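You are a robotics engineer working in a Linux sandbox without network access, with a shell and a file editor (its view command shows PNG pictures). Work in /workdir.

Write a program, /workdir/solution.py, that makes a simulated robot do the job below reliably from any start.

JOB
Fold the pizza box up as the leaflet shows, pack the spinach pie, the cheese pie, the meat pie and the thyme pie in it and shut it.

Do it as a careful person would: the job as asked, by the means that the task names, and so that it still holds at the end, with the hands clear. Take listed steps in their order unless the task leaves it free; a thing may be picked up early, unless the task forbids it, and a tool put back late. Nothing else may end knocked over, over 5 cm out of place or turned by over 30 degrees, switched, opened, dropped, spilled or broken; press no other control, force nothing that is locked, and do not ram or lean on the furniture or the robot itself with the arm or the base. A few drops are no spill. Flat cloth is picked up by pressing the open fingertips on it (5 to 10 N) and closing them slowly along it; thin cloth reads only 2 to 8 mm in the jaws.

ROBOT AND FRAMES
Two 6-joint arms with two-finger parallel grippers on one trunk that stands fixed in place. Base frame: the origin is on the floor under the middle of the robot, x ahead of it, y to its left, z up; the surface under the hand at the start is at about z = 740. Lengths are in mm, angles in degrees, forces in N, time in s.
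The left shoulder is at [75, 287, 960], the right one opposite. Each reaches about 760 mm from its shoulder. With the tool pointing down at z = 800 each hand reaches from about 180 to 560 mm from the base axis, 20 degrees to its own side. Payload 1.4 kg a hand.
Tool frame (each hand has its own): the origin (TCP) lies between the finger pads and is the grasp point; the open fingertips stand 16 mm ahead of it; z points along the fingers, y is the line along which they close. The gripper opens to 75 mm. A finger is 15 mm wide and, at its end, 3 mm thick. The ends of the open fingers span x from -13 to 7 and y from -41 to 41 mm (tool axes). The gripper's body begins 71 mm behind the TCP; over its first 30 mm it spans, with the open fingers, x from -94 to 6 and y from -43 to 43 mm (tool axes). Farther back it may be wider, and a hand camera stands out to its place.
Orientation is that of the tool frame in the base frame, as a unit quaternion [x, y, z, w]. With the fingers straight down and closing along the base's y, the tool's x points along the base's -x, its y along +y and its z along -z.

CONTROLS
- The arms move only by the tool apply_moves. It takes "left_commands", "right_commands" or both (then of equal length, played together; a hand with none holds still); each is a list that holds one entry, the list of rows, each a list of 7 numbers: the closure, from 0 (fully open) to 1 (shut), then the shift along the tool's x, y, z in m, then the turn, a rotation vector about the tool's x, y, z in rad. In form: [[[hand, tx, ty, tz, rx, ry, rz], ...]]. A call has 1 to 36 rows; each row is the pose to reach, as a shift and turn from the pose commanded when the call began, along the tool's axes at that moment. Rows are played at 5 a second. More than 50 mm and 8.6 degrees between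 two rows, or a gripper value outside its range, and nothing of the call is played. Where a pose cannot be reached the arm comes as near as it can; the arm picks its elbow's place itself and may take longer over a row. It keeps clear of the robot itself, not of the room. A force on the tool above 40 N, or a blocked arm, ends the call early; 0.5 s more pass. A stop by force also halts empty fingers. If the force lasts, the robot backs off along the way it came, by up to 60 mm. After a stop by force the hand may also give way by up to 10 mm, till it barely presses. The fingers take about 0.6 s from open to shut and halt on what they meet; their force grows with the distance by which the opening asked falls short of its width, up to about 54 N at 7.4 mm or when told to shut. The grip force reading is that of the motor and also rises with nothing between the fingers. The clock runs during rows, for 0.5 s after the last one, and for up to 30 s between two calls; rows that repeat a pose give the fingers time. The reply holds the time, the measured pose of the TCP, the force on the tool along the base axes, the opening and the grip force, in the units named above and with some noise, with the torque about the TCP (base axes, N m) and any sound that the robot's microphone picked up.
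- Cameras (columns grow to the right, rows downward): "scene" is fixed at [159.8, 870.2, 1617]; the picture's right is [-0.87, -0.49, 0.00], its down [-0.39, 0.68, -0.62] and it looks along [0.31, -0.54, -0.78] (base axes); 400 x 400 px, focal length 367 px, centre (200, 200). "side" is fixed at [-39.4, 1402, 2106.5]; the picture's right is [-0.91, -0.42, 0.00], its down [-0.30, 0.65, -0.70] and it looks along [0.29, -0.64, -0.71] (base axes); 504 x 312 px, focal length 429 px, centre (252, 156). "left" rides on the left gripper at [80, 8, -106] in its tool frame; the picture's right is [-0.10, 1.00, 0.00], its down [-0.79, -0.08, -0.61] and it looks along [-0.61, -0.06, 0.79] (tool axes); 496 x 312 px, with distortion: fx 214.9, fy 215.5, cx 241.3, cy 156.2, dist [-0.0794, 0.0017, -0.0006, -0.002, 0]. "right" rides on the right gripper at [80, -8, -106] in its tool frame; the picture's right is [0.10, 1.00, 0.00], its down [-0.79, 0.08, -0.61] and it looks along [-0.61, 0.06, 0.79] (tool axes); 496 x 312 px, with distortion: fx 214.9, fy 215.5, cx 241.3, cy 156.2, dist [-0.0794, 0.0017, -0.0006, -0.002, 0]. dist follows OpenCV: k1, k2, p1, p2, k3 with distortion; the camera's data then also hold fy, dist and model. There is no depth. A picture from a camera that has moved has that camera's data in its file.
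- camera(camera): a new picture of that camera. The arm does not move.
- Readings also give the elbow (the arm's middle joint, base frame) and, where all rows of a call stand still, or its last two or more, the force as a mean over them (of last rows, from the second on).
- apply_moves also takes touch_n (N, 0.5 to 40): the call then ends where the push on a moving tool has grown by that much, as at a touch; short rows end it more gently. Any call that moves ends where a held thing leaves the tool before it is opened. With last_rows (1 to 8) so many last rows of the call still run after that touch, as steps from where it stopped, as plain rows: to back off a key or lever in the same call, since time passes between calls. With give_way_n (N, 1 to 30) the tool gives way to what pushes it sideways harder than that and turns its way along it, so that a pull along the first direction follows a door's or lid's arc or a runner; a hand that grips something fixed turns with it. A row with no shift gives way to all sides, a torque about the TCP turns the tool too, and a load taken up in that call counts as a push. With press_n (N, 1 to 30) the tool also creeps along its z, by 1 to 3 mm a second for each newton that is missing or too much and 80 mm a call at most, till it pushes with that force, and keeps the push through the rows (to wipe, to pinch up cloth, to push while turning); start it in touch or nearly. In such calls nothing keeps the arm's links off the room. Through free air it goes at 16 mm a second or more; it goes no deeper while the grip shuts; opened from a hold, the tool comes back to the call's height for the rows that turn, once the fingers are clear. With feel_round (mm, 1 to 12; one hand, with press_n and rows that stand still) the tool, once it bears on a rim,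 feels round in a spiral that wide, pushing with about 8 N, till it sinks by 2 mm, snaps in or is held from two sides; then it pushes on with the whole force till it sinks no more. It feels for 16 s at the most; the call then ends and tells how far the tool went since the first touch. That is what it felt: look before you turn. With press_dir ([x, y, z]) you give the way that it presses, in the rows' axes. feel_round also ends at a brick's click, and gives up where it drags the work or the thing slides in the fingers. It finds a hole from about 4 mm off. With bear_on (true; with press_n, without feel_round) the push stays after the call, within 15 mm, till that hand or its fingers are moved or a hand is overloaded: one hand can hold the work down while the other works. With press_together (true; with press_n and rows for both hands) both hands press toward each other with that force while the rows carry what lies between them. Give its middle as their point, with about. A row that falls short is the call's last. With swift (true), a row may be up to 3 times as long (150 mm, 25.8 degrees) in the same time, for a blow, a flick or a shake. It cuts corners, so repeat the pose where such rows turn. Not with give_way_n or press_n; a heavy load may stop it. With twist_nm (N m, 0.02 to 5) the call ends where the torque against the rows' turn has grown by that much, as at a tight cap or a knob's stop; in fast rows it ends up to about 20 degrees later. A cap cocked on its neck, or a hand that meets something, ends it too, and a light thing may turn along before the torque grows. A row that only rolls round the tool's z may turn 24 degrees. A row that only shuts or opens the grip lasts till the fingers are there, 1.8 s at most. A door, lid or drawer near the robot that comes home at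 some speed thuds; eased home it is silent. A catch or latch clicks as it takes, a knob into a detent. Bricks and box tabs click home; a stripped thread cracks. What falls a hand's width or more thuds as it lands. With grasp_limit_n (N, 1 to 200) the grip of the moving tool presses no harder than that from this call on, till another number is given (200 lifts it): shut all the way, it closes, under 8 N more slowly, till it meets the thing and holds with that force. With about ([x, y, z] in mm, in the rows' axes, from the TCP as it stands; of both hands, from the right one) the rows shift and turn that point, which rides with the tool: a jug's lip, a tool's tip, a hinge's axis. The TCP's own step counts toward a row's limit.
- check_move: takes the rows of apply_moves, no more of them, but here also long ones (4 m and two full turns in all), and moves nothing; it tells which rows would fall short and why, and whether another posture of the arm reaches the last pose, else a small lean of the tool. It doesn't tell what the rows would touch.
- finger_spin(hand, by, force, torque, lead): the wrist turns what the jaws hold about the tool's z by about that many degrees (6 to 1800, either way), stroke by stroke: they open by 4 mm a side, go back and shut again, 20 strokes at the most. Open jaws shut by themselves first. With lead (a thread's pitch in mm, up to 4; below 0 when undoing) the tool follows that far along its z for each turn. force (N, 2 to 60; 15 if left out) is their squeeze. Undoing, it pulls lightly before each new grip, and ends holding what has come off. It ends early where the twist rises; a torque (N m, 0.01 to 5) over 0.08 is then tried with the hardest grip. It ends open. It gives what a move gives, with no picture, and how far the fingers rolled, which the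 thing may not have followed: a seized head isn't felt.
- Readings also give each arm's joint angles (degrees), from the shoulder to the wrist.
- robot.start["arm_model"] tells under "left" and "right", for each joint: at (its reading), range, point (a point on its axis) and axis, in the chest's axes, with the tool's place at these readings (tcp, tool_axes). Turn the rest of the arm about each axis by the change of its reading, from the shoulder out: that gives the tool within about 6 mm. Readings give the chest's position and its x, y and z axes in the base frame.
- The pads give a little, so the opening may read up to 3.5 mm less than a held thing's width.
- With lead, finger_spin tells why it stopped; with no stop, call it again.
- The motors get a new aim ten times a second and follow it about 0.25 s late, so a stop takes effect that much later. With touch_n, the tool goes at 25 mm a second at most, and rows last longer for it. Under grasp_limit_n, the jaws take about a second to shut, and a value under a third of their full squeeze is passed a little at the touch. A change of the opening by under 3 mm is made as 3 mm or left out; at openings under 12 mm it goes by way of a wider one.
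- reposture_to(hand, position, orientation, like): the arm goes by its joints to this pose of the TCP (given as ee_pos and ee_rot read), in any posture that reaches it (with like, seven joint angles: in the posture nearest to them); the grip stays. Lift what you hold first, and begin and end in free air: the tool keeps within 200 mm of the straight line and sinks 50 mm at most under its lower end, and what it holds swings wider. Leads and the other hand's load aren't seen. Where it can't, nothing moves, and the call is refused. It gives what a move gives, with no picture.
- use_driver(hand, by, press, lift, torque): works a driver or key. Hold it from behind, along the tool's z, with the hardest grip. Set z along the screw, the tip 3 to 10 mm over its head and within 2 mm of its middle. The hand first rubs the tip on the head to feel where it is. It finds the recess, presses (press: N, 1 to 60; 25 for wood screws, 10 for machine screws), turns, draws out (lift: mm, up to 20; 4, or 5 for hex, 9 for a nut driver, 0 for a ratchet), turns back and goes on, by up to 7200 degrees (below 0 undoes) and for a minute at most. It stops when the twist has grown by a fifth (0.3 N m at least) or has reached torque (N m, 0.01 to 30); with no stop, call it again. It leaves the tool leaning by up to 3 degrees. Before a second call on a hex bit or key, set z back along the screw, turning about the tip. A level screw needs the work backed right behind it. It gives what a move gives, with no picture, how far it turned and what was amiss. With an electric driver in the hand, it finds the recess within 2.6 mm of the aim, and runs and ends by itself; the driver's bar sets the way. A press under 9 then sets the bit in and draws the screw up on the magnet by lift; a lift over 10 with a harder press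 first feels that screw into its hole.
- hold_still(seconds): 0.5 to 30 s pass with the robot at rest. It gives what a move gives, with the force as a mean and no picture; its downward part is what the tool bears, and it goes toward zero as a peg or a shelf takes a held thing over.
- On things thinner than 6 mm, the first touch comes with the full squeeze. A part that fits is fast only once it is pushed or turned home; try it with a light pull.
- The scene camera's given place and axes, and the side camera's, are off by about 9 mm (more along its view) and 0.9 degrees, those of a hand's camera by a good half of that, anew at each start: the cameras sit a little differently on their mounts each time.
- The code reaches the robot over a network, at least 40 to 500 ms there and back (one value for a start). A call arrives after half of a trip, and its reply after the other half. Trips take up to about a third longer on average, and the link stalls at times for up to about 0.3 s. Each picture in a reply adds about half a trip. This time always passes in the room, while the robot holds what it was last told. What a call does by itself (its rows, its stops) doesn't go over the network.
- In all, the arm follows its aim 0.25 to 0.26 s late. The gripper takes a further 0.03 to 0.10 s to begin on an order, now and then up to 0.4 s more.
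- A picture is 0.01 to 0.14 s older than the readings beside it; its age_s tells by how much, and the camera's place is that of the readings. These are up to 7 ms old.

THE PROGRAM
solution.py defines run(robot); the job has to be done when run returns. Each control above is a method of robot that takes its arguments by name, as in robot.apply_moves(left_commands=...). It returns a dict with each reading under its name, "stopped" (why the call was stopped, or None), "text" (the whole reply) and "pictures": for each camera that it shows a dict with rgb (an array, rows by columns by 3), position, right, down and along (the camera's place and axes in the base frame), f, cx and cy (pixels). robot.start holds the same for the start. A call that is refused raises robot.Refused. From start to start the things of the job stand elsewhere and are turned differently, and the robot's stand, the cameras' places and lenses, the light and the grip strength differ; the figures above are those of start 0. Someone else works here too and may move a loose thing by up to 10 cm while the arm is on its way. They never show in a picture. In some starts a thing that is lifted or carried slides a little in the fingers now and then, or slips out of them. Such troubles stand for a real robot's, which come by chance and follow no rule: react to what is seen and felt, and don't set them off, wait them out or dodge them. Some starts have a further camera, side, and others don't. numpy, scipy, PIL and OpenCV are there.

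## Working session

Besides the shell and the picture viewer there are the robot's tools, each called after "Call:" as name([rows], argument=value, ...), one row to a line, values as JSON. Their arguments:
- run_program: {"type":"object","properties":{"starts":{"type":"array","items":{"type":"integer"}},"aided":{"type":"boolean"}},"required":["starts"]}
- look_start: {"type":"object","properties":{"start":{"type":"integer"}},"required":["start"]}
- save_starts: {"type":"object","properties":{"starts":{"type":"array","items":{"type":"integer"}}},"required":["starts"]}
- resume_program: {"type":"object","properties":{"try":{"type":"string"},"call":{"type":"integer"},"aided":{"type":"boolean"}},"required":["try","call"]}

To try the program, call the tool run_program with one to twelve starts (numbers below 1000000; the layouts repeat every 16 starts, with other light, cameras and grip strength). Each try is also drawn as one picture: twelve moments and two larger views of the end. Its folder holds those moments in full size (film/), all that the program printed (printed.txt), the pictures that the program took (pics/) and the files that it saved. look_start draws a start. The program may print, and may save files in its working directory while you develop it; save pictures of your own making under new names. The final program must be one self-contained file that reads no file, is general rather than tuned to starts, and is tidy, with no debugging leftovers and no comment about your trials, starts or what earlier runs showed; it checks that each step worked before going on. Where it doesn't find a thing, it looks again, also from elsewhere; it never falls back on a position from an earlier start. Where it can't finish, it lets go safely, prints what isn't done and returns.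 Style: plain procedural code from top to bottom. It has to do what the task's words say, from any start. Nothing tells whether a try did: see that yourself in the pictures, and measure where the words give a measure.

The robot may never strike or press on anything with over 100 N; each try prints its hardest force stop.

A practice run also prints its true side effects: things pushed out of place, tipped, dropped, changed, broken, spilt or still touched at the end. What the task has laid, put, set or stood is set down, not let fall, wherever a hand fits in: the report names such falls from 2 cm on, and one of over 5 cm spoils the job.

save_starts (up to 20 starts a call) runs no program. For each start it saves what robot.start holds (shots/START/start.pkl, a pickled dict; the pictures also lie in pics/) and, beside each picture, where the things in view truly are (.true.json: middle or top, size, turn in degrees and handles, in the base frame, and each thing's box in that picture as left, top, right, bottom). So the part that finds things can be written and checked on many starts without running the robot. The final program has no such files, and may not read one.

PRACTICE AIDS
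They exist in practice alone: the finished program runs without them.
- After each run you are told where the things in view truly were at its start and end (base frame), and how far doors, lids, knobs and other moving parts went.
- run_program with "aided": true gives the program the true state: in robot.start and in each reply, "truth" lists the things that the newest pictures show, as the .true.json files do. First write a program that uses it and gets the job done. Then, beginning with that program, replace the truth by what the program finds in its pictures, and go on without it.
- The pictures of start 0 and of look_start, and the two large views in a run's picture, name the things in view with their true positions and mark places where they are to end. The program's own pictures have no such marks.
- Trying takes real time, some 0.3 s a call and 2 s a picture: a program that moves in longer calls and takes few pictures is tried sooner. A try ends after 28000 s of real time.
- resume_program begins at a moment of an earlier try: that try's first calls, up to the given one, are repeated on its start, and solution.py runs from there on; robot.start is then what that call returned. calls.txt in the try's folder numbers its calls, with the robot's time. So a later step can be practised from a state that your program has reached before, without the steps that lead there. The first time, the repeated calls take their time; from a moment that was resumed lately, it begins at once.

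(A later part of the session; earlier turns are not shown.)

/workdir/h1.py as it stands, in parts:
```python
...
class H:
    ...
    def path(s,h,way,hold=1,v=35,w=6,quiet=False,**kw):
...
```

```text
truly, at the start (base frame, mm): pizza box middle [456.0, 164.0, 741.0], turned -1.0 degrees; spinach pie middle [664.0, -340.0, 754.0], turned 28.0 degrees; pizza box inside top [456.0, 166.0, 743.0], turned -1.0 degrees; cheese pie middle [701.0, -231.0, 753.0], turned -160.0 degrees; meat pie middle [738.0, -313.0, 753.0], turned 19.0 degrees; thyme pie middle [630.0, -262.0, 753.0], turned 32.0 degrees; pizza box left front ear middle [332.0, 38.0, 741.0], turned to -0.0 degrees (shut 90.0, open 0.0); pizza box left side middle [333.0, 166.0, 741.0], turned to -0.0 degrees (shut 90.0, open 0.0); pizza box front wall middle [455.0, 36.0, 741.0], turned to -0.0 degrees (shut 90.0, open 0.0); pizza box wall top middle [454.0, 6.0, 741.0], turned to -0.0 degrees (shut 90.0, open 0.0); pizza box inner wall middle [454.0, -23.0, 741.0], turned to 0.0 degrees (shut 90.0, open 0.0); pizza box left back ear middle [335.0, 294.0, 741.0], turned to 0.0 degrees (shut 90.0, open 0.0); pizza box right front ear middle [578.0, 35.0, 741.0], turned to -0.0 degrees (shut 90.0, open 0.0); pizza box back wall middle [458.0, 293.0, 741.0], turned to -0.0 degrees (shut 90.0, open 0.0); pizza box right side middle [579.0, 163.0, 741.0], turned to 0.0 degrees (shut 90.0, open 0.0); small baking tin middle [684.0, -288.0, 746.0], turned 24.0 degrees
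truly, at the end (base frame, mm): pizza box middle [391.0, 110.0, 741.0], turned -2.0 degrees; cheese pie middle [354.0, 154.0, 752.0], turned -84.0 degrees; meat pie middle [427.0, 75.0, 752.0], turned 41.0 degrees; pizza box back wall middle [395.0, 213.0, 768.0], turned to 87.7 degrees (shut 90.0, open 0.0); pizza box left back ear middle [327.0, 211.0, 768.0], turned to 89.5 degrees (shut 90.0, open 0.0); pizza box right back ear middle [462.0, 207.0, 768.0], turned to 89.5 degrees (shut 90.0, open 0.0); pizza box lid middle [391.0, 118.0, 792.0], turned to 94.0 degrees (shut 90.0, open 0.0); pizza box left lid wing middle [299.0, 118.0, 770.0], turned to 89.5 degrees (shut 90.0, open 0.0); pizza box left side middle [295.0, 114.0, 768.0], turned to 89.6 degrees (shut 90.0, open 0.0); pizza box right lid wing middle [483.0, 112.0, 770.0], turned to 90.2 degrees (shut 90.0, open 0.0); pizza box right side middle [488.0, 107.0, 768.0], turned to 89.6 degrees (shut 90.0, open 0.0); small baking tin middle [683.0, -298.0, 746.0], turned 27.0 degrees; pizza box wall top middle [388.0, 12.0, 794.0], turned to 91.7 degrees (shut 90.0, open 0.0); pizza box lid flap middle [388.0, 20.0, 767.0], turned to 85.8 degrees (shut 90.0, open 0.0); pizza box inner wall middle [388.0, 16.0, 768.0], turned to 87.6 degrees (shut 90.0, open 0.0); pizza box front wall middle [388.0, 9.0, 768.0], turned to 89.5 degrees (shut 90.0, open 0.0)
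truly, parts that move: pizza box left front ear turns from 90 (shut) to 0 (open) degrees: -0 at the start, -0 to 145.3 on the way, 89.6 at the end; pizza box left side turns from 90 (shut) to 0 (open) degrees: -0 at the start, -0 to 124.7 on the way, 89.6 at the end; pizza box front wall turns from 90 (shut) to 0 (open) degrees: -0 at the start, -0.4 to 90.5 on the way, 89.5 at the end; pizza box wall top turns from 90 (shut) to 0 (open) degrees: -0 at the start, -0.2 to 97 on the way, 91.7 at the end; pizza box inner wall turns from 90 (shut) to 0 (open) degrees: 0 at the start, 0 to 107.8 on the way, 87.6 at the end; pizza box left back ear turns from 90 (shut) to 0 (open) degrees: 0 at the start, 0 to 144.8 on the way, 89.5 at the end; pizza box right front ear turns from 90 (shut) to 0 (open) degrees: -0 at the start, -37.8 to 145.9 on the way, 89.6 at the end; pizza box back wall turns from 90 (shut) to 0 (open) degrees: -0 at the start, -1.2 to 87.7 on the way, 87.7 at the end
Could not raise the side walls: a side wall does not stay up.
Could not roll the front wall over: the front wall springs open.
Could not roll the front wall over: the front wall springs open.
Could not roll the front wall over: the front wall springs open.
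The box is folded, packed and shut.

start 212: the program ran to its end; ended at 1282 s after 1104 calls; force stops 0; side effects: none; picture: runs/082_start212/film.png
truly, at the start (base frame, mm): pizza box middle [386.0, 135.0, 741.0], turned 20.0 degrees; spinach pie middle [414.0, -330.0, 754.0], turned 28.0 degrees; pizza box inside top [385.0, 137.0, 743.0], turned 20.0 degrees; cheese pie middle [451.0, -221.0, 753.0], turned -160.0 degrees; meat pie middle [487.0, -303.0, 753.0], turned 19.0 degrees; thyme pie middle [380.0, -252.0, 753.0], turned 32.0 degrees; pizza box left side middle [271.0, 92.0, 741.0], turned to 0.0 degrees (shut 90.0, open 0.0); pizza box left front ear middle [315.0, -27.0, 741.0], turned to -0.0 degrees (shut 90.0, open 0.0); pizza box front wall middle [431.0, 15.0, 741.0], turned to -0.0 degrees (shut 90.0, open 0.0); pizza box wall top middle [441.0, -13.0, 741.0], turned to -0.0 degrees (shut 90.0, open 0.0); pizza box left back ear middle [226.0, 212.0, 741.0], turned to 0.0 degrees (shut 90.0, open 0.0); pizza box inner wall middle [451.0, -41.0, 741.0], turned to 0.0 degrees (shut 90.0, open 0.0); small baking tin middle [434.0, -278.0, 746.0], turned 24.0 degrees; pizza box back wall middle [341.0, 255.0, 741.0], turned to -0.0 degrees (shut 90.0, open 0.0); pizza box right side middle [502.0, 178.0, 741.0], turned to 0.0 degrees (shut 90.0, open 0.0); pizza box right front ear middle [546.0, 58.0, 741.0], turned to -0.0 degrees (shut 90.0, open 0.0)
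truly, at the end (base frame, mm): pizza box middle [384.0, 125.0, 741.0], turned 8.0 degrees; spinach pie middle [410.0, 164.0, 753.0], turned 53.0 degrees; meat pie middle [418.0, 93.0, 752.0], turned 54.0 degrees; thyme pie middle [348.0, 85.0, 752.0], turned 83.0 degrees; small baking tin middle [434.0, -278.0, 746.0], turned 24.0 degrees; pizza box back wall middle [370.0, 227.0, 768.0], turned to 87.7 degrees (shut 90.0, open 0.0); pizza box left back ear middle [304.0, 214.0, 768.0], turned to 89.5 degrees (shut 90.0, open 0.0); pizza box lid middle [383.0, 132.0, 791.0], turned to 94.2 degrees (shut 90.0, open 0.0); pizza box left lid wing middle [292.0, 117.0, 770.0], turned to 89.6 degrees (shut 90.0, open 0.0); pizza box right lid wing middle [475.0, 141.0, 770.0], turned to 88.1 degrees (shut 90.0, open 0.0); pizza box left side middle [288.0, 112.0, 768.0], turned to 89.6 degrees (shut 90.0, open 0.0); pizza box right side middle [479.0, 138.0, 768.0], turned to 89.6 degrees (shut 90.0, open 0.0); pizza box wall top middle [396.0, 27.0, 794.0], turned to 93.6 degrees (shut 90.0, open 0.0); pizza box lid flap middle [395.0, 36.0, 766.0], turned to 85.6 degrees (shut 90.0, open 0.0); pizza box inner wall middle [396.0, 31.0, 768.0], turned to 85.6 degrees (shut 90.0, open 0.0); pizza box left front ear middle [330.0, 19.0, 768.0], turned to 89.6 degrees (shut 90.0, open 0.0)
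truly, parts that move: pizza box left side turns from 90 (shut) to 0 (open) degrees: 0 at the start, 0 to 140.3 on the way, 89.6 at the end; pizza box left front ear turns from 90 (shut) to 0 (open) degrees: -0 at the start, -8.9 to 145.4 on the way, 89.6 at the end; pizza box front wall turns from 90 (shut) to 0 (open) degrees: -0 at the start, -0.4 to 90.5 on the way, 89.5 at the end; pizza box wall top turns from 90 (shut) to 0 (open) degrees: -0 at the start, -0.3 to 96.9 on the way, 93.6 at the end; pizza box left back ear turns from 90 (shut) to 0 (open) degrees: 0 at the start, -9.2 to 144.9 on the way, 89.5 at the end; pizza box inner wall turns from 90 (shut) to 0 (open) degrees: 0 at the start, 0 to 110.2 on the way, 85.6 at the end; pizza box back wall turns from 90 (shut) to 0 (open) degrees: -0 at the start, -0.6 to 87.7 on the way, 87.7 at the end; pizza box right side turns from 90 (shut) to 0 (open) degrees: 0 at the start, 0 to 148.5 on the way, 89.6 at the end
The box is folded, packed and shut.

start 213: the program ran to its end; ended at 1465 s after 1269 calls; force stops 0; side effects: none; picture: runs/082_start213/film.png
truly, at the start (base frame, mm): pizza box middle [290.0, 152.0, 741.0], turned 6.0 degrees; spinach pie middle [331.0, -185.0, 754.0], turned -139.0 degrees; pizza box inside top [290.0, 154.0, 743.0], turned 6.0 degrees; cheese pie middle [319.0, -300.0, 753.0], turned 33.0 degrees; meat pie middle [265.0, -228.0, 753.0], turned -148.0 degrees; thyme pie middle [382.0, -253.0, 753.0], turned -135.0 degrees; pizza box front wall middle [303.0, 25.0, 741.0], turned to -0.0 degrees (shut 90.0, open 0.0); pizza box wall top middle [306.0, -5.0, 741.0], turned to -0.0 degrees (shut 90.0, open 0.0); pizza box inner wall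 middle [309.0, -34.0, 741.0], turned to 0.0 degrees (shut 90.0, open 0.0); pizza box left front ear middle [181.0, 13.0, 741.0], turned to -0.0 degrees (shut 90.0, open 0.0); pizza box left side middle [168.0, 140.0, 741.0], turned to 0.0 degrees (shut 90.0, open 0.0); pizza box right front ear middle [426.0, 38.0, 741.0], turned to -0.0 degrees (shut 90.0, open 0.0); small baking tin middle [323.0, -241.0, 746.0], turned -143.0 degrees; pizza box right side middle [413.0, 165.0, 741.0], turned to 0.0 degrees (shut 90.0, open 0.0); pizza box back wall middle [278.0, 280.0, 741.0], turned to -0.0 degrees (shut 90.0, open 0.0); pizza box left back ear middle [155.0, 267.0, 741.0], turned to 0.0 degrees (shut 90.0, open 0.0)
truly, at the end (base frame, mm): pizza box middle [378.0, 120.0, 741.0], turned 6.0 degrees; spinach pie middle [406.0, 161.0, 753.0], turned -130.0 degrees; pizza box inside top [378.0, 122.0, 743.0], turned 6.0 degrees; cheese pie middle [335.0, 155.0, 752.0], turned 83.0 degrees; meat pie middle [411.0, 85.0, 752.0], turned -40.0 degrees; small baking tin middle [322.0, -244.0, 746.0], turned -143.0 degrees; pizza box back wall middle [368.0, 223.0, 768.0], turned to 87.7 degrees (shut 90.0, open 0.0); pizza box right back ear middle [435.0, 225.0, 768.0], turned to 89.5 degrees (shut 90.0, open 0.0); pizza box lid middle [377.0, 128.0, 793.0], turned to 93.0 degrees (shut 90.0, open 0.0); pizza box left lid wing middle [286.0, 115.0, 772.0], turned to 89.0 degrees (shut 90.0, open 0.0); pizza box right lid wing middle [469.0, 133.0, 772.0], turned to 90.1 degrees (shut 90.0, open 0.0); pizza box left side middle [282.0, 111.0, 768.0], turned to 89.7 degrees (shut 90.0, open 0.0); pizza box right side middle [474.0, 130.0, 768.0], turned to 89.7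 degrees (shut 90.0, open 0.0); pizza box wall top middle [388.0, 22.0, 794.0], turned to 94.5 degrees (shut 90.0, open 0.0); pizza box lid flap middle [387.0, 31.0, 770.0], turned to 86.8 degrees (shut 90.0, open 0.0); pizza box inner wall middle [387.0, 26.0, 768.0], turned to 84.7 degrees (shut 90.0, open 0.0)
truly, parts that move: pizza box front wall turns from 90 (shut) to 0 (open) degrees: -0 at the start, -1.6 to 90.5 on the way, 89.5 at the end; pizza box wall top turns from 90 (shut) to 0 (open) degrees: -0 at the start, -0.3 to 97.1 on the way, 94.5 at the end; pizza box inner wall turns from 90 (shut) to 0 (open) degrees: 0 at the start, 0 to 99.5 on the way, 84.7 at the end; pizza box left front ear turns from 90 (shut) to 0 (open) degrees: -0 at the start, -9.9 to 145.1 on the way, 89.6 at the end; pizza box left side turns from 90 (shut) to 0 (open) degrees: 0 at the start, 0 to 140.8 on the way, 89.7 at the end; pizza box right front ear turns from 90 (shut) to 0 (open) degrees: -0 at the start, -31.9 to 145.6 on the way, 89.6 at the end; pizza box right side turns from 90 (shut) to 0 (open) degrees: 0 at the start, 0 to 149 on the way, 89.7 at the end; pizza box back wall turns from 90 (shut) to 0 (open) degrees: -0 at the start, -0.7 to 87.7 on the way, 87.7 at the end
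The box is folded, packed and shut.

start 214: the program ran to its end; ended at 1500 s after 1255 calls; force stops 0; side effects: none; picture: runs/082_start214/film.png
truly, at the start (base frame, mm): pizza box middle [338.0, 367.0, 741.0], turned 17.0 degrees; spinach pie middle [380.0, -98.0, 754.0], turned 47.0 degrees; pizza box inside top [338.0, 368.0, 743.0], turned 17.0 degrees; cheese pie middle [380.0, 18.0, 753.0], turned -141.0 degrees; meat pie middle [441.0, -48.0, 753.0], turned 38.0 degrees; thyme pie middle [323.0, -35.0, 753.0], turned 51.0 degrees; pizza box left front ear middle [258.0, 209.0, 741.0], turned to -0.0 degrees (shut 90.0, open 0.0); pizza box wall top middle [385.0, 216.0, 741.0], turned to -0.0 degrees (shut 90.0, open 0.0); pizza box inner wall middle [393.0, 187.0, 741.0], turned to -0.0 degrees (shut 90.0, open 0.0); pizza box front wall middle [376.0, 244.0, 741.0], turned to -0.0 degrees (shut 90.0, open 0.0); red tin middle [410.0, -680.0, 760.0], turned -96.0 degrees; pizza box left side middle [221.0, 331.0, 741.0], turned to 0.0 degrees (shut 90.0, open 0.0); small baking tin middle [382.0, -42.0, 746.0], turned 43.0 degrees; pizza box right front ear middle [493.0, 281.0, 741.0], turned to -0.0 degrees (shut 90.0, open 0.0); pizza box right side middle [456.0, 403.0, 741.0], turned to 0.0 degrees (shut 90.0, open 0.0); pizza box left back ear middle [184.0, 453.0, 741.0], turned to 0.0 degrees (shut 90.0, open 0.0)
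truly, at the end (base frame, mm): pizza box middle [383.0, 228.0, 741.0], turned 5.0 degrees; pizza box inside top [383.0, 229.0, 743.0], turned 5.0 degrees; meat pie middle [349.0, 190.0, 752.0], turned 50.0 degrees; pizza box back wall middle [373.0, 330.0, 768.0], turned to 87.7 degrees (shut 90.0, open 0.0); pizza box left back ear middle [307.0, 319.0, 768.0], turned to 89.5 degrees (shut 90.0, open 0.0); pizza box right back ear middle [441.0, 332.0, 768.0], turned to 89.5 degrees (shut 90.0, open 0.0); pizza box lid middle [382.0, 235.0, 792.0], turned to 93.5 degrees (shut 90.0, open 0.0); pizza box left lid wing middle [291.0, 223.0, 771.0], turned to 90.0 degrees (shut 90.0, open 0.0); pizza box left side middle [287.0, 219.0, 768.0], turned to 90.0 degrees (shut 90.0, open 0.0); pizza box right lid wing middle [474.0, 240.0, 771.0], turned to 90.8 degrees (shut 90.0, open 0.0); pizza box right side middle [479.0, 237.0, 768.0], turned to 89.6 degrees (shut 90.0, open 0.0); pizza box wall top middle [392.0, 130.0, 794.0], turned to 92.1 degrees (shut 90.0, open 0.0); pizza box lid flap middle [391.0, 138.0, 768.0], turned to 86.3 degrees (shut 90.0, open 0.0); pizza box inner wall middle [392.0, 133.0, 768.0], turned to 87.1 degrees (shut 90.0, open 0.0); pizza box front wall middle [392.0, 126.0, 768.0], turned to 89.5 degrees (shut 90.0, open 0.0); pizza box right front ear middle [459.0, 136.0, 768.0], turned to 89.6 degrees (shut 90.0, open 0.0)
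truly, parts that move: pizza box left front ear turns from 90 (shut) to 0 (open) degrees: -0 at the start, -6.8 to 144.7 on the way, 89.6 at the end; pizza box wall top turns from 90 (shut) to 0 (open) degrees: -0 at the start, -0.3 to 97.4 on the way, 92.1 at the end; pizza box inner wall turns from 90 (shut) to 0 (open) degrees: -0 at the start, -0 to 111.7 on the way, 87.1 at the end; pizza box front wall turns from 90 (shut) to 0 (open) degrees: -0 at the start, -0.3 to 90.6 on the way, 89.5 at the end; pizza box left side turns from 90 (shut) to 0 (open) degrees: 0 at the start, 0 to 139.2 on the way, 90 at the end; pizza box right front ear turns from 90 (shut) to 0 (open) degrees: -0 at the start, -10.3 to 145.4 on the way, 89.6 at the end; pizza box right side turns from 90 (shut) to 0 (open) degrees: 0 at the start, 0 to 142.6 on the way, 89.6 at the end; pizza box left back ear turns from 90 (shut) to 0 (open) degrees: 0 at the start, -6.8 to 145 on the way, 89.5 at the end
The box is folded, packed and shut.

start 215: the program ran to its end; ended at 1247 s after 1070 calls; force stops 0; side effects: none; picture: runs/082_start215/film.png
truly, at the start (base frame, mm): pizza box middle [378.0, 158.0, 741.0], turned -20.0 degrees; spinach pie middle [419.0, -172.0, 754.0], turned -114.0 degrees; pizza box inside top [378.0, 160.0, 743.0], turned -20.0 degrees; cheese pie middle [457.0, -281.0, 753.0], turned 58.0 degrees; meat pie middle [377.0, -238.0, 753.0], turned -123.0 degrees; thyme pie middle [494.0, -212.0, 753.0], turned -110.0 degrees; pizza box left front ear middle [219.0, 79.0, 741.0], turned to -0.0 degrees (shut 90.0, open 0.0); pizza box front wall middle [335.0, 37.0, 741.0], turned to -0.0 degrees (shut 90.0, open 0.0); pizza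 box wall top middle [325.0, 9.0, 741.0], turned to -0.0 degrees (shut 90.0, open 0.0); pizza box inner wall middle [315.0, -19.0, 741.0], turned to 0.0 degrees (shut 90.0, open 0.0); small baking tin middle [436.0, -225.0, 746.0], turned -118.0 degrees; pizza box left side middle [262.0, 199.0, 741.0], turned to 0.0 degrees (shut 90.0, open 0.0); pizza box right front ear middle [451.0, -4.0, 741.0], turned to -0.0 degrees (shut 90.0, open 0.0); pizza box right side middle [494.0, 117.0, 741.0], turned to 0.0 degrees (shut 90.0, open 0.0); pizza box left back ear middle [305.0, 319.0, 741.0], turned to 0.0 degrees (shut 90.0, open 0.0); pizza box back wall middle [421.0, 279.0, 741.0], turned to -0.0 degrees (shut 90.0, open 0.0)
truly, at the end (base frame, mm): pizza box middle [403.0, 119.0, 741.0], turned 7.0 degrees; spinach pie middle [428.0, 155.0, 753.0], turned -129.0 degrees; pizza box inside top [403.0, 120.0, 743.0], turned 7.0 degrees; cheese pie middle [359.0, 149.0, 752.0], turned 95.0 degrees; meat pie middle [440.0, 86.0, 752.0], turned -131.0 degrees; thyme pie middle [368.0, 76.0, 752.0], turned -89.0 degrees; pizza box back wall middle [391.0, 221.0, 768.0], turned to 87.7 degrees (shut 90.0, open 0.0); small baking tin middle [436.0, -225.0, 746.0], turned -118.0 degrees; pizza box left back ear middle [325.0, 208.0, 768.0], turned to 89.5 degrees (shut 90.0, open 0.0); pizza box right back ear middle [458.0, 224.0, 768.0], turned to 89.5 degrees (shut 90.0, open 0.0); pizza box lid middle [402.0, 126.0, 791.0], turned to 94.1 degrees (shut 90.0, open 0.0); pizza box left lid wing middle [311.0, 112.0, 770.0], turned to 89.4 degrees (shut 90.0, open 0.0); pizza box left side middle [307.0, 107.0, 768.0], turned to 89.7 degrees (shut 90.0, open 0.0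); pizza box right lid wing middle [495.0, 134.0, 770.0], turned to 88.1 degrees (shut 90.0, open 0.0); pizza box right side middle [499.0, 130.0, 768.0], turned to 89.7 degrees (shut 90.0, open 0.0); pizza box wall top middle [415.0, 21.0, 794.0], turned to 94.2 degrees (shut 90.0, open 0.0)
truly, parts that move: pizza box left front ear turns from 90 (shut) to 0 (open) degrees: -0 at the start, -10.4 to 144.7 on the way, 89.6 at the end; pizza box front wall turns from 90 (shut) to 0 (open) degrees: -0 at the start, -0 to 90.6 on the way, 89.5 at the end; pizza box wall top turns from 90 (shut) to 0 (open) degrees: -0 at the start, -0.2 to 96.6 on the way, 94.2 at the end; pizza box inner wall turns from 90 (shut) to 0 (open) degrees: 0 at the start, 0 to 109.7 on the way, 85 at the end; pizza box left side turns from 90 (shut) to 0 (open) degrees: 0 at the start, 0 to 141 on the way, 89.7 at the end; pizza box right front ear turns from 90 (shut) to 0 (open) degrees: -0 at the start, -5 to 145.3 on the way, 89.6 at the end; pizza box right side turns from 90 (shut) to 0 (open) degrees: 0 at the start, 0 to 138.1 on the way, 89.7 at the end; pizza box left back ear turns from 90 (shut) to 0 (open) degrees: 0 at the start, -10.6 to 144.6 on the way, 89.5 at the end
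The box is folded, packed and shut.

start 216: the program ran to its end; ended at 1571 s after 1242 calls; force stops 0; side effects: none; picture: runs/082_start216/film.png
truly, at the start (base frame, mm): pizza box middle [335.0, 235.0, 741.0], turned 23.0 degrees; spinach pie middle [466.0, -114.0, 754.0], turned 140.0 degrees; pizza box inside top [335.0, 236.0, 743.0], turned 23.0 degrees; cheese pie middle [351.0, -122.0, 753.0], turned -48.0 degrees; meat pie middle [413.0, -57.0, 753.0], turned 131.0 degrees; thyme pie middle [407.0, -176.0, 753.0], turned 144.0 degrees; pizza box left front ear middle [272.0, 69.0, 741.0], turned to -0.0 degrees (shut 90.0, open 0.0); pizza box front wall middle [385.0, 116.0, 741.0], turned to -0.0 degrees (shut 90.0, open 0.0); pizza box wall top middle [397.0, 89.0, 741.0], turned to -0.0 degrees (shut 90.0, open 0.0); small baking tin middle [410.0, -116.0, 746.0], turned 136.0 degrees; pizza box inner wall middle [408.0, 62.0, 741.0], turned to -0.0 degrees (shut 90.0, open 0.0); pizza box left side middle [222.0, 187.0, 741.0], turned to 0.0 degrees (shut 90.0, open 0.0); pizza box right front ear middle [498.0, 165.0, 741.0], turned to -0.0 degrees (shut 90.0, open 0.0); pizza box right side middle [449.0, 283.0, 741.0], turned to 0.0 degrees (shut 90.0, open 0.0); pizza box left back ear middle [172.0, 304.0, 741.0], turned to 0.0 degrees (shut 90.0, open 0.0); pizza box back wall middle [285.0, 353.0, 741.0], turned to -0.0 degrees (shut 90.0, open 0.0)
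truly, at the end (base frame, mm): pizza box middle [386.0, 151.0, 741.0], turned 8.0 degrees; spinach pie middle [408.0, 186.0, 753.0], turned -132.0 degrees; pizza box inside top [386.0, 152.0, 743.0], turned 8.0 degrees; cheese pie middle [419.0, 117.0, 752.0], turned 6.0 degrees; meat pie middle [349.0, 106.0, 752.0], turned 141.0 degrees; thyme pie middle [329.0, 169.0, 752.0], turned 167.0 degrees; pizza box back wall middle [372.0, 252.0, 768.0], turned to 87.7 degrees (shut 90.0, open 0.0); pizza box left back ear middle [306.0, 239.0, 768.0], turned to 89.5 degrees (shut 90.0, open 0.0); pizza box right back ear middle [440.0, 257.0, 768.0], turned to 89.5 degrees (shut 90.0, open 0.0); pizza box lid middle [385.0, 158.0, 793.0], turned to 93.2 degrees (shut 90.0, open 0.0); pizza box left lid wing middle [295.0, 142.0, 772.0], turned to 89.7 degrees (shut 90.0, open 0.0); pizza box right lid wing middle [476.0, 167.0, 772.0], turned to 92.1 degrees (shut 90.0, open 0.0); pizza box left side middle [291.0, 138.0, 768.0], turned to 89.9 degrees (shut 90.0, open 0.0); pizza box right side middle [482.0, 164.0, 768.0], turned to 89.7 degrees (shut 90.0, open 0.0); small baking tin middle [411.0, -114.0, 746.0], turned 137.0 degrees; box leaflet middle [648.0, 257.0, 873.0], turned -98.0 degrees
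truly, parts that move: pizza box left front ear turns from 90 (shut) to 0 (open) degrees: -0 at the start, -6.6 to 145.2 on the way, 89.6 at the end; pizza box front wall turns from 90 (shut) to 0 (open) degrees: -0 at the start, -1.3 to 90.5 on the way, 89.5 at the end; pizza box wall top turns from 90 (shut) to 0 (open) degrees: -0 at the start, -0.3 to 97.2 on the way, 94 at the end; pizza box inner wall turns from 90 (shut) to 0 (open) degrees: -0 at the start, -0 to 109.2 on the way, 85.3 at the end; pizza box left side turns from 90 (shut) to 0 (open) degrees: 0 at the start, 0 to 138.9 on the way, 89.9 at the end; pizza box right front ear turns from 90 (shut) to 0 (open) degrees: -0 at the start, -22.6 to 145.2 on the way, 89.6 at the end; pizza box right side turns from 90 (shut) to 0 (open) degrees: 0 at the start, 0 to 146.6 on the way, 89.7 at the end; pizza box left back ear turns from 90 (shut) to 0 (open) degrees: 0 at the start, -6.8 to 144.9 on the way, 89.5 at the end
The box is folded, packed and shut.

start 217: the program ran to its end; ended at 1732 s after 1338 calls; force stops 1, the hardest at 40 N; side effects: none; picture: runs/082_start217/film.png
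truly, at the start (base frame, mm): pizza box middle [359.0, 180.0, 741.0], turned 1.0 degrees; spinach pie middle [542.0, -238.0, 754.0], turned 141.0 degrees; pizza box inside top [359.0, 182.0, 743.0], turned 1.0 degrees; cheese pie middle [427.0, -247.0, 753.0], turned -47.0 degrees; meat pie middle [489.0, -181.0, 753.0], turned 132.0 degrees; thyme pie middle [484.0, -300.0, 753.0], turned 145.0 degrees; pizza box front wall middle [360.0, 52.0, 741.0], turned to -0.0 degrees (shut 90.0, open 0.0); pizza box left side middle [236.0, 179.0, 741.0], turned to 0.0 degrees (shut 90.0, open 0.0); pizza box left front ear middle [237.0, 51.0, 741.0], turned to -0.0 degrees (shut 90.0, open 0.0); pizza box wall top middle [361.0, 22.0, 741.0], turned to -0.0 degrees (shut 90.0, open 0.0); pizza box inner wall middle [361.0, -7.0, 741.0], turned to 0.0 degrees (shut 90.0, open 0.0); pizza box right side middle [482.0, 181.0, 741.0], turned to 0.0 degrees (shut 90.0, open 0.0); pizza box right front ear middle [483.0, 54.0, 741.0], turned to -0.0 degrees (shut 90.0, open 0.0); pizza box back wall middle [358.0, 308.0, 741.0], turned to -0.0 degrees (shut 90.0, open 0.0); pizza box left back ear middle [235.0, 307.0, 741.0], turned to 0.0 degrees (shut 90.0, open 0.0); pizza box right back ear middle [481.0, 309.0, 741.0], turned to 0.0 degrees (shut 90.0, open 0.0)
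truly, at the end (base frame, mm): pizza box middle [368.0, 117.0, 741.0], turned 8.0 degrees; spinach pie middle [397.0, 148.0, 753.0], turned 173.0 degrees; pizza box inside top [368.0, 119.0, 743.0], turned 8.0 degrees; cheese pie middle [320.0, 146.0, 752.0], turned 7.0 degrees; meat pie middle [402.0, 84.0, 752.0], turned 144.0 degrees; thyme pie middle [330.0, 73.0, 752.0], turned -162.0 degrees; pizza box back wall middle [353.0, 219.0, 768.0], turned to 87.7 degrees (shut 90.0, open 0.0); pizza box right back ear middle [421.0, 224.0, 768.0], turned to 89.5 degrees (shut 90.0, open 0.0); pizza box left back ear middle [287.0, 205.0, 768.0], turned to 89.5 degrees (shut 90.0, open 0.0); small baking tin middle [486.0, -240.0, 746.0], turned 137.0 degrees; pizza box lid middle [367.0, 124.0, 792.0], turned to 93.7 degrees (shut 90.0, open 0.0); pizza box right lid wing middle [459.0, 134.0, 771.0], turned to 88.1 degrees (shut 90.0, open 0.0); pizza box left lid wing middle [277.0, 108.0, 771.0], turned to 89.9 degrees (shut 90.0, open 0.0); pizza box right side middle [464.0, 131.0, 768.0], turned to 89.6 degrees (shut 90.0, open 0.0); pizza box left side middle [273.0, 103.0, 768.0], turned to 89.6 degrees (shut 90.0, open 0.0); pizza box wall top middle [382.0, 20.0, 794.0], turned to 93.5 degrees (shut 90.0, open 0.0)
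truly, parts that move: pizza box front wall turns from 90 (shut) to 0 (open) degrees: -0 at the start, -1.2 to 90.5 on the way, 89.5 at the end; pizza box left side turns from 90 (shut) to 0 (open) degrees: 0 at the start, 0 to 137.7 on the way, 89.6 at the end; pizza box left front ear turns from 90 (shut) to 0 (open) degrees: -0 at the start, -4.6 to 145.5 on the way, 89.6 at the end; pizza box wall top turns from 90 (shut) to 0 (open) degrees: -0 at the start, -0.3 to 96.4 on the way, 93.5 at the end; pizza box inner wall turns from 90 (shut) to 0 (open) degrees: 0 at the start, -0.1 to 108.4 on the way, 85.7 at the end; pizza box right side turns from 90 (shut) to 0 (open) degrees: 0 at the start, 0 to 143.5 on the way, 89.6 at the end; pizza box right front ear turns from 90 (shut) to 0 (open) degrees: -0 at the start, -11.7 to 145.4 on the way, 89.6 at the end; pizza box back wall turns from 90 (shut) to 0 (open) degrees: -0 at the start, -2.2 to 87.7 on the way, 87.7 at the end
The box is folded, packed and shut.

start 218: the program ran to its end; ended at 1566 s after 1207 calls; force stops 0; side effects: none; picture: runs/082_start218/film.png
truly, at the start (base frame, mm): pizza box middle [417.0, 198.0, 741.0], turned 7.0 degrees; spinach pie middle [574.0, -129.0, 754.0], turned -25.0 degrees; pizza box inside top [416.0, 200.0, 743.0], turned 7.0 degrees; cheese pie middle [683.0, -92.0, 753.0], turned 147.0 degrees; meat pie middle [640.0, -171.0, 753.0], turned -34.0 degrees; thyme pie middle [615.0, -55.0, 753.0], turned -21.0 degrees; pizza box left side middle [294.0, 183.0, 741.0], turned to 0.0 degrees (shut 90.0, open 0.0); pizza box left front ear middle [310.0, 56.0, 741.0], turned to -0.0 degrees (shut 90.0, open 0.0); pizza box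 front wall middle [432.0, 71.0, 741.0], turned to -0.0 degrees (shut 90.0, open 0.0); red tin middle [460.0, -680.0, 760.0], turned -96.0 degrees; pizza box wall top middle [436.0, 41.0, 741.0], turned to -0.0 degrees (shut 90.0, open 0.0); pizza box left back ear middle [279.0, 309.0, 741.0], turned to 0.0 degrees (shut 90.0, open 0.0); pizza box inner wall middle [439.0, 12.0, 741.0], turned to 0.0 degrees (shut 90.0, open 0.0); pizza box back wall middle [401.0, 325.0, 741.0], turned to -0.0 degrees (shut 90.0, open 0.0); pizza box right side middle [539.0, 213.0, 741.0], turned to 0.0 degrees (shut 90.0, open 0.0); pizza box right front ear middle [554.0, 86.0, 741.0], turned to -0.0 degrees (shut 90.0, open 0.0)
truly, at the end (base frame, mm): pizza box middle [383.0, 130.0, 741.0], turned 8.0 degrees; spinach pie middle [409.0, 171.0, 753.0], turned 53.0 degrees; pizza box inside top [382.0, 132.0, 743.0], turned 8.0 degrees; cheese pie middle [341.0, 163.0, 752.0], turned -174.0 degrees; meat pie middle [420.0, 97.0, 752.0], turned 53.0 degrees; thyme pie middle [349.0, 86.0, 752.0], turned 17.0 degrees; pizza box back wall middle [369.0, 232.0, 768.0], turned to 87.7 degrees (shut 90.0, open 0.0); pizza box left back ear middle [303.0, 219.0, 768.0], turned to 89.5 degrees (shut 90.0, open 0.0); pizza box right back ear middle [436.0, 237.0, 768.0], turned to 89.5 degrees (shut 90.0, open 0.0); pizza box lid middle [382.0, 137.0, 792.0], turned to 93.6 degrees (shut 90.0, open 0.0); pizza box left lid wing middle [291.0, 122.0, 771.0], turned to 89.5 degrees (shut 90.0, open 0.0); pizza box right lid wing middle [473.0, 147.0, 771.0], turned to 90.4 degrees (shut 90.0, open 0.0); pizza box left side middle [287.0, 117.0, 768.0], turned to 89.7 degrees (shut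 90.0, open 0.0); pizza box right side middle [478.0, 143.0, 768.0], turned to 89.7 degrees (shut 90.0, open 0.0); red tin middle [460.0, -680.0, 760.0], turned -96.0 degrees; pizza box wall top middle [396.0, 33.0, 794.0], turned to 94.0 degrees (shut 90.0, open 0.0)
truly, parts that move: pizza box left side turns from 90 (shut) to 0 (open) degrees: 0 at the start, 0 to 139.3 on the way, 89.7 at the end; pizza box left front ear turns from 90 (shut) to 0 (open) degrees: -0 at the start, -6.8 to 145.2 on the way, 89.6 at the end; pizza box front wall turns from 90 (shut) to 0 (open) degrees: -0 at the start, -0.4 to 90.5 on the way, 89.5 at the end; pizza box wall top turns from 90 (shut) to 0 (open) degrees: -0 at the start, -0.3 to 97 on the way, 94 at the end; pizza box left back ear turns from 90 (shut) to 0 (open) degrees: 0 at the start, -7 to 145 on the way, 89.5 at the end; pizza box inner wall turns from 90 (shut) to 0 (open) degrees: 0 at the start, 0 to 100.9 on the way, 85.2 at the end; pizza box back wall turns from 90 (shut) to 0 (open) degrees: -0 at the start, -1.7 to 87.7 on the way, 87.7 at the end; pizza box right side turns from 90 (shut) to 0 (open) degrees: 0 at the start, 0 to 144.5 on the way, 89.7 at the end
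The box is folded, packed and shut.

start 223: the program ran to its end; ended at 1483 s after 1367 calls; force stops 0; side effects: none; picture: runs/082_start223/film.png
truly, at the start (base frame, mm): pizza box middle [445.0, 303.0, 741.0], turned 9.0 degrees; spinach pie middle [423.0, -107.0, 754.0], turned -16.0 degrees; pizza box inside top [444.0, 304.0, 743.0], turned 9.0 degrees; cheese pie middle [525.0, -54.0, 753.0], turned 156.0 degrees; meat pie middle [495.0, -139.0, 753.0], turned -25.0 degrees; thyme pie middle [452.0, -28.0, 753.0], turned -12.0 degrees; pizza box left side middle [323.0, 283.0, 741.0], turned to 0.0 degrees (shut 90.0, open 0.0); pizza box left front ear middle [344.0, 157.0, 741.0], turned to -0.0 degrees (shut 90.0, open 0.0); pizza box front wall middle [465.0, 176.0, 741.0], turned to -0.0 degrees (shut 90.0, open 0.0); pizza box wall top middle [470.0, 146.0, 741.0], turned to -0.0 degrees (shut 90.0, open 0.0); pizza box inner wall middle [475.0, 117.0, 741.0], turned to 0.0 degrees (shut 90.0, open 0.0); pizza box left back ear middle [303.0, 409.0, 741.0], turned to 0.0 degrees (shut 90.0, open 0.0); pizza box back wall middle [424.0, 429.0, 741.0], turned to -0.0 degrees (shut 90.0, open 0.0); pizza box right side middle [566.0, 322.0, 741.0], turned to 0.0 degrees (shut 90.0, open 0.0); pizza box right front ear middle [587.0, 196.0, 741.0], turned to -0.0 degrees (shut 90.0, open 0.0); pizza box right back ear middle [546.0, 448.0, 741.0], turned to 0.0 degrees (shut 90.0, open 0.0)
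truly, at the end (base frame, mm): pizza box middle [393.0, 170.0, 741.0], turned 6.0 degrees; spinach pie middle [420.0, 209.0, 753.0], turned 51.0 degrees; pizza box inside top [393.0, 172.0, 743.0], turned 6.0 degrees; cheese pie middle [349.0, 201.0, 752.0], turned -170.0 degrees; meat pie middle [430.0, 138.0, 752.0], turned 51.0 degrees; thyme pie middle [357.0, 128.0, 752.0], turned 25.0 degrees; pizza box back wall middle [383.0, 272.0, 768.0], turned to 87.7 degrees (shut 90.0, open 0.0); pizza box left back ear middle [316.0, 261.0, 768.0], turned to 89.5 degrees (shut 90.0, open 0.0); pizza box right back ear middle [450.0, 275.0, 768.0], turned to 89.5 degrees (shut 90.0, open 0.0); pizza box lid middle [393.0, 177.0, 793.0], turned to 93.2 degrees (shut 90.0, open 0.0); pizza box left lid wing middle [301.0, 164.0, 772.0], turned to 89.6 degrees (shut 90.0, open 0.0); pizza box left side middle [297.0, 160.0, 768.0], turned to 89.6 degrees (shut 90.0, open 0.0); pizza box right lid wing middle [485.0, 183.0, 772.0], turned to 89.0 degrees (shut 90.0, open 0.0); pizza box right side middle [490.0, 180.0, 768.0], turned to 89.6 degrees (shut 90.0, open 0.0); pizza box wall top middle [404.0, 72.0, 794.0], turned to 93.4 degrees (shut 90.0, open 0.0); pizza box lid flap middle [403.0, 80.0, 769.0], turned to 86.6 degrees (shut 90.0, open 0.0)
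truly, parts that move: pizza box left side turns from 90 (shut) to 0 (open) degrees: 0 at the start, 0 to 134.2 on the way, 89.6 at the end; pizza box left front ear turns from 90 (shut) to 0 (open) degrees: -0 at the start, -1.4 to 145.3 on the way, 89.6 at the end; pizza box front wall turns from 90 (shut) to 0 (open) degrees: -0 at the start, -0.7 to 90.6 on the way, 89.5 at the end; pizza box wall top turns from 90 (shut) to 0 (open) degrees: -0 at the start, -0.3 to 97.1 on the way, 93.4 at the end; pizza box inner wall turns from 90 (shut) to 0 (open) degrees: 0 at the start, -0.1 to 109.4 on the way, 85.8 at the end; pizza box left back ear turns from 90 (shut) to 0 (open) degrees: 0 at the start, -0.1 to 144.8 on the way, 89.5 at the end; pizza box back wall turns from 90 (shut) to 0 (open) degrees: -0 at the start, -2.1 to 87.7 on the way, 87.7 at the end; pizza box right side turns from 90 (shut) to 0 (open) degrees: 0 at the start, 0 to 142.4 on the way, 89.6 at the end
Could not raise the side walls: a side wall does not stay up.
The box is folded, packed and shut.
```

```bash
cd /workdir; ls runs/082_start214/pics | grep png | tail -24 | tr '\n' ' '; ls runs/082_start214/film; tail -3 runs/082_start214/calls.txt | cut -c1-200; grep -c . runs/082_start214/calls.txt
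```

```text
783_left.png 784_scene.png 789_left.png 827_left.png 830_left.png 831_scene.png 834_left.png 863_left.png 866_left.png 867_scene.png 870_left.png 893_left.png 896_left.png 897_scene.png 902_right.png 911_left.png 933_left.png 934_scene.png 939_right.png 942_right.png 943_scene.png 946_right.png 949_right.png 997_scene.png 00_0s.png
01_92s.png
02_188s.png
03_378s.png
04_537s.png
05_711s.png
06_883s.png
07_1083s.png
08_1163s.png
09_1288s.png
10_1421s.png
11_1500s.png
1253 1496.8 s camera
1254 1497.8 s check_move
1255 1499.8 s apply_moves
1255
```

```bash
cd /workdir && cat > t_check.py <<'E'
import glob,os,sys,json,cv2,numpy as np
run=sys.argv[1]; tiles=[]
for d in sorted(glob.glob(f'runs/{run}_start*')):
    P=sorted([(int(os.path.basename(f).split('_')[0]),os.path.basename(f).split('_')[1][:-4],f) for f in glob.glob(d+'/pics/*.png')])
    # pictures of the left hand straight after the packing: the last left picture that is followed by a right one (guard) before the lid is shut
    runs=[i for i in range(1,len(P)) if P[i][1]=='left' and all(p[1]!='left' for p in P[max(0,i-18):i]) and i>40]
    i=runs[0]; k=max(j for j in range(i) if P[j][1]=='right')
    a=cv2.imread(P[k][2]); last=[p for p in P if p[1]=='left'][-1]; b=cv2.imread(last[2])
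    t=np.hstack([a[0:230,110:390],b[0:230,140:350]]); cv2.putText(t,d.split('start')[1],(4,18),0,0.6,(0,255,255),2); tiles.append(t)
while len(tiles)%3: tiles.append(tiles[0]*0)
cv2.imwrite('/tmp/check.png',np.vstack([np.hstack(tiles[i:i+3]) for i in range(0,len(tiles),3)]))
E
python3 t_check.py 082
```

```text
(no output)
```

View /tmp/check.png

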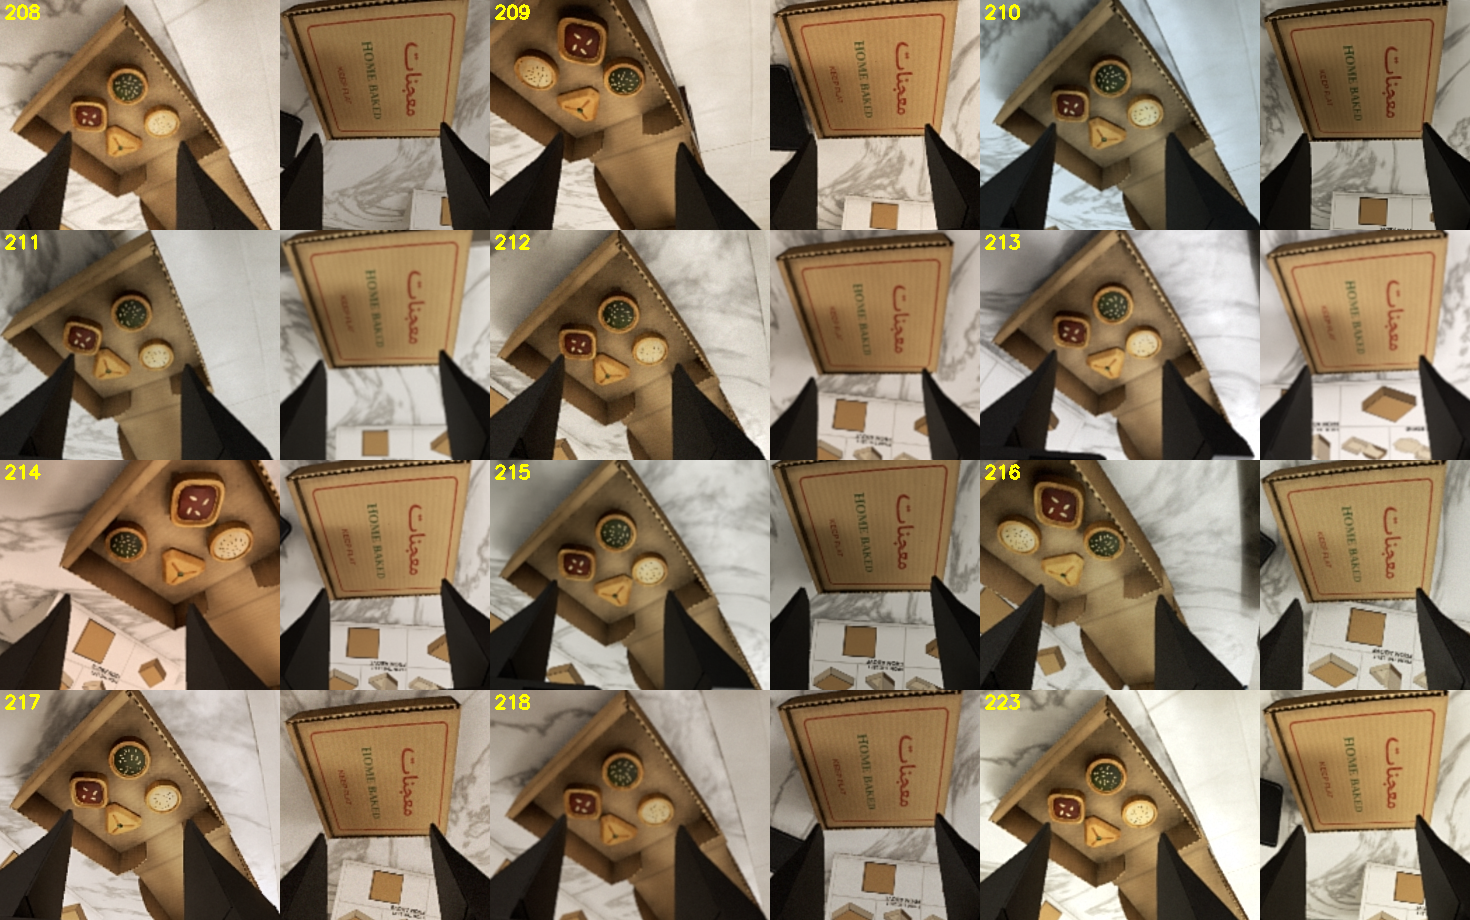

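```bash
cd /workdir && md5sum solution.py final.py bak/final_run82.py && python3 -c "import ast;ast.parse(open('solution.py').read());print('parses')" && wc -l solution.py && grep -nE "open\(|pickle|imwrite|imread|truth|np\.load|np\.save" solution.py | head; echo "--- prints"; grep -n "print(" solution.py; echo "--- tries"; ls -d */ | head -30; ls -dt tries/* 2>/dev/null | head -14
```

```text
5a85d795aef2d635b3d2605b29a0103c  solution.py
5a85d795aef2d635b3d2605b29a0103c  final.py
5a85d795aef2d635b3d2605b29a0103c  bak/final_run82.py
parses
2278 solution.py
--- prints
2244:            print("The %s hand could not draw back: %s." % (hand, trouble))
2263:            print("Could not %s: %s." % (words, str(trouble).splitlines()[0]))
2278:    print("Not done: %s." % "; ".join(undone) if undone else "The box is folded, packed and shut.")
--- tries
bak/
pics/
runs/
shots/
src/
start0/
v/
```

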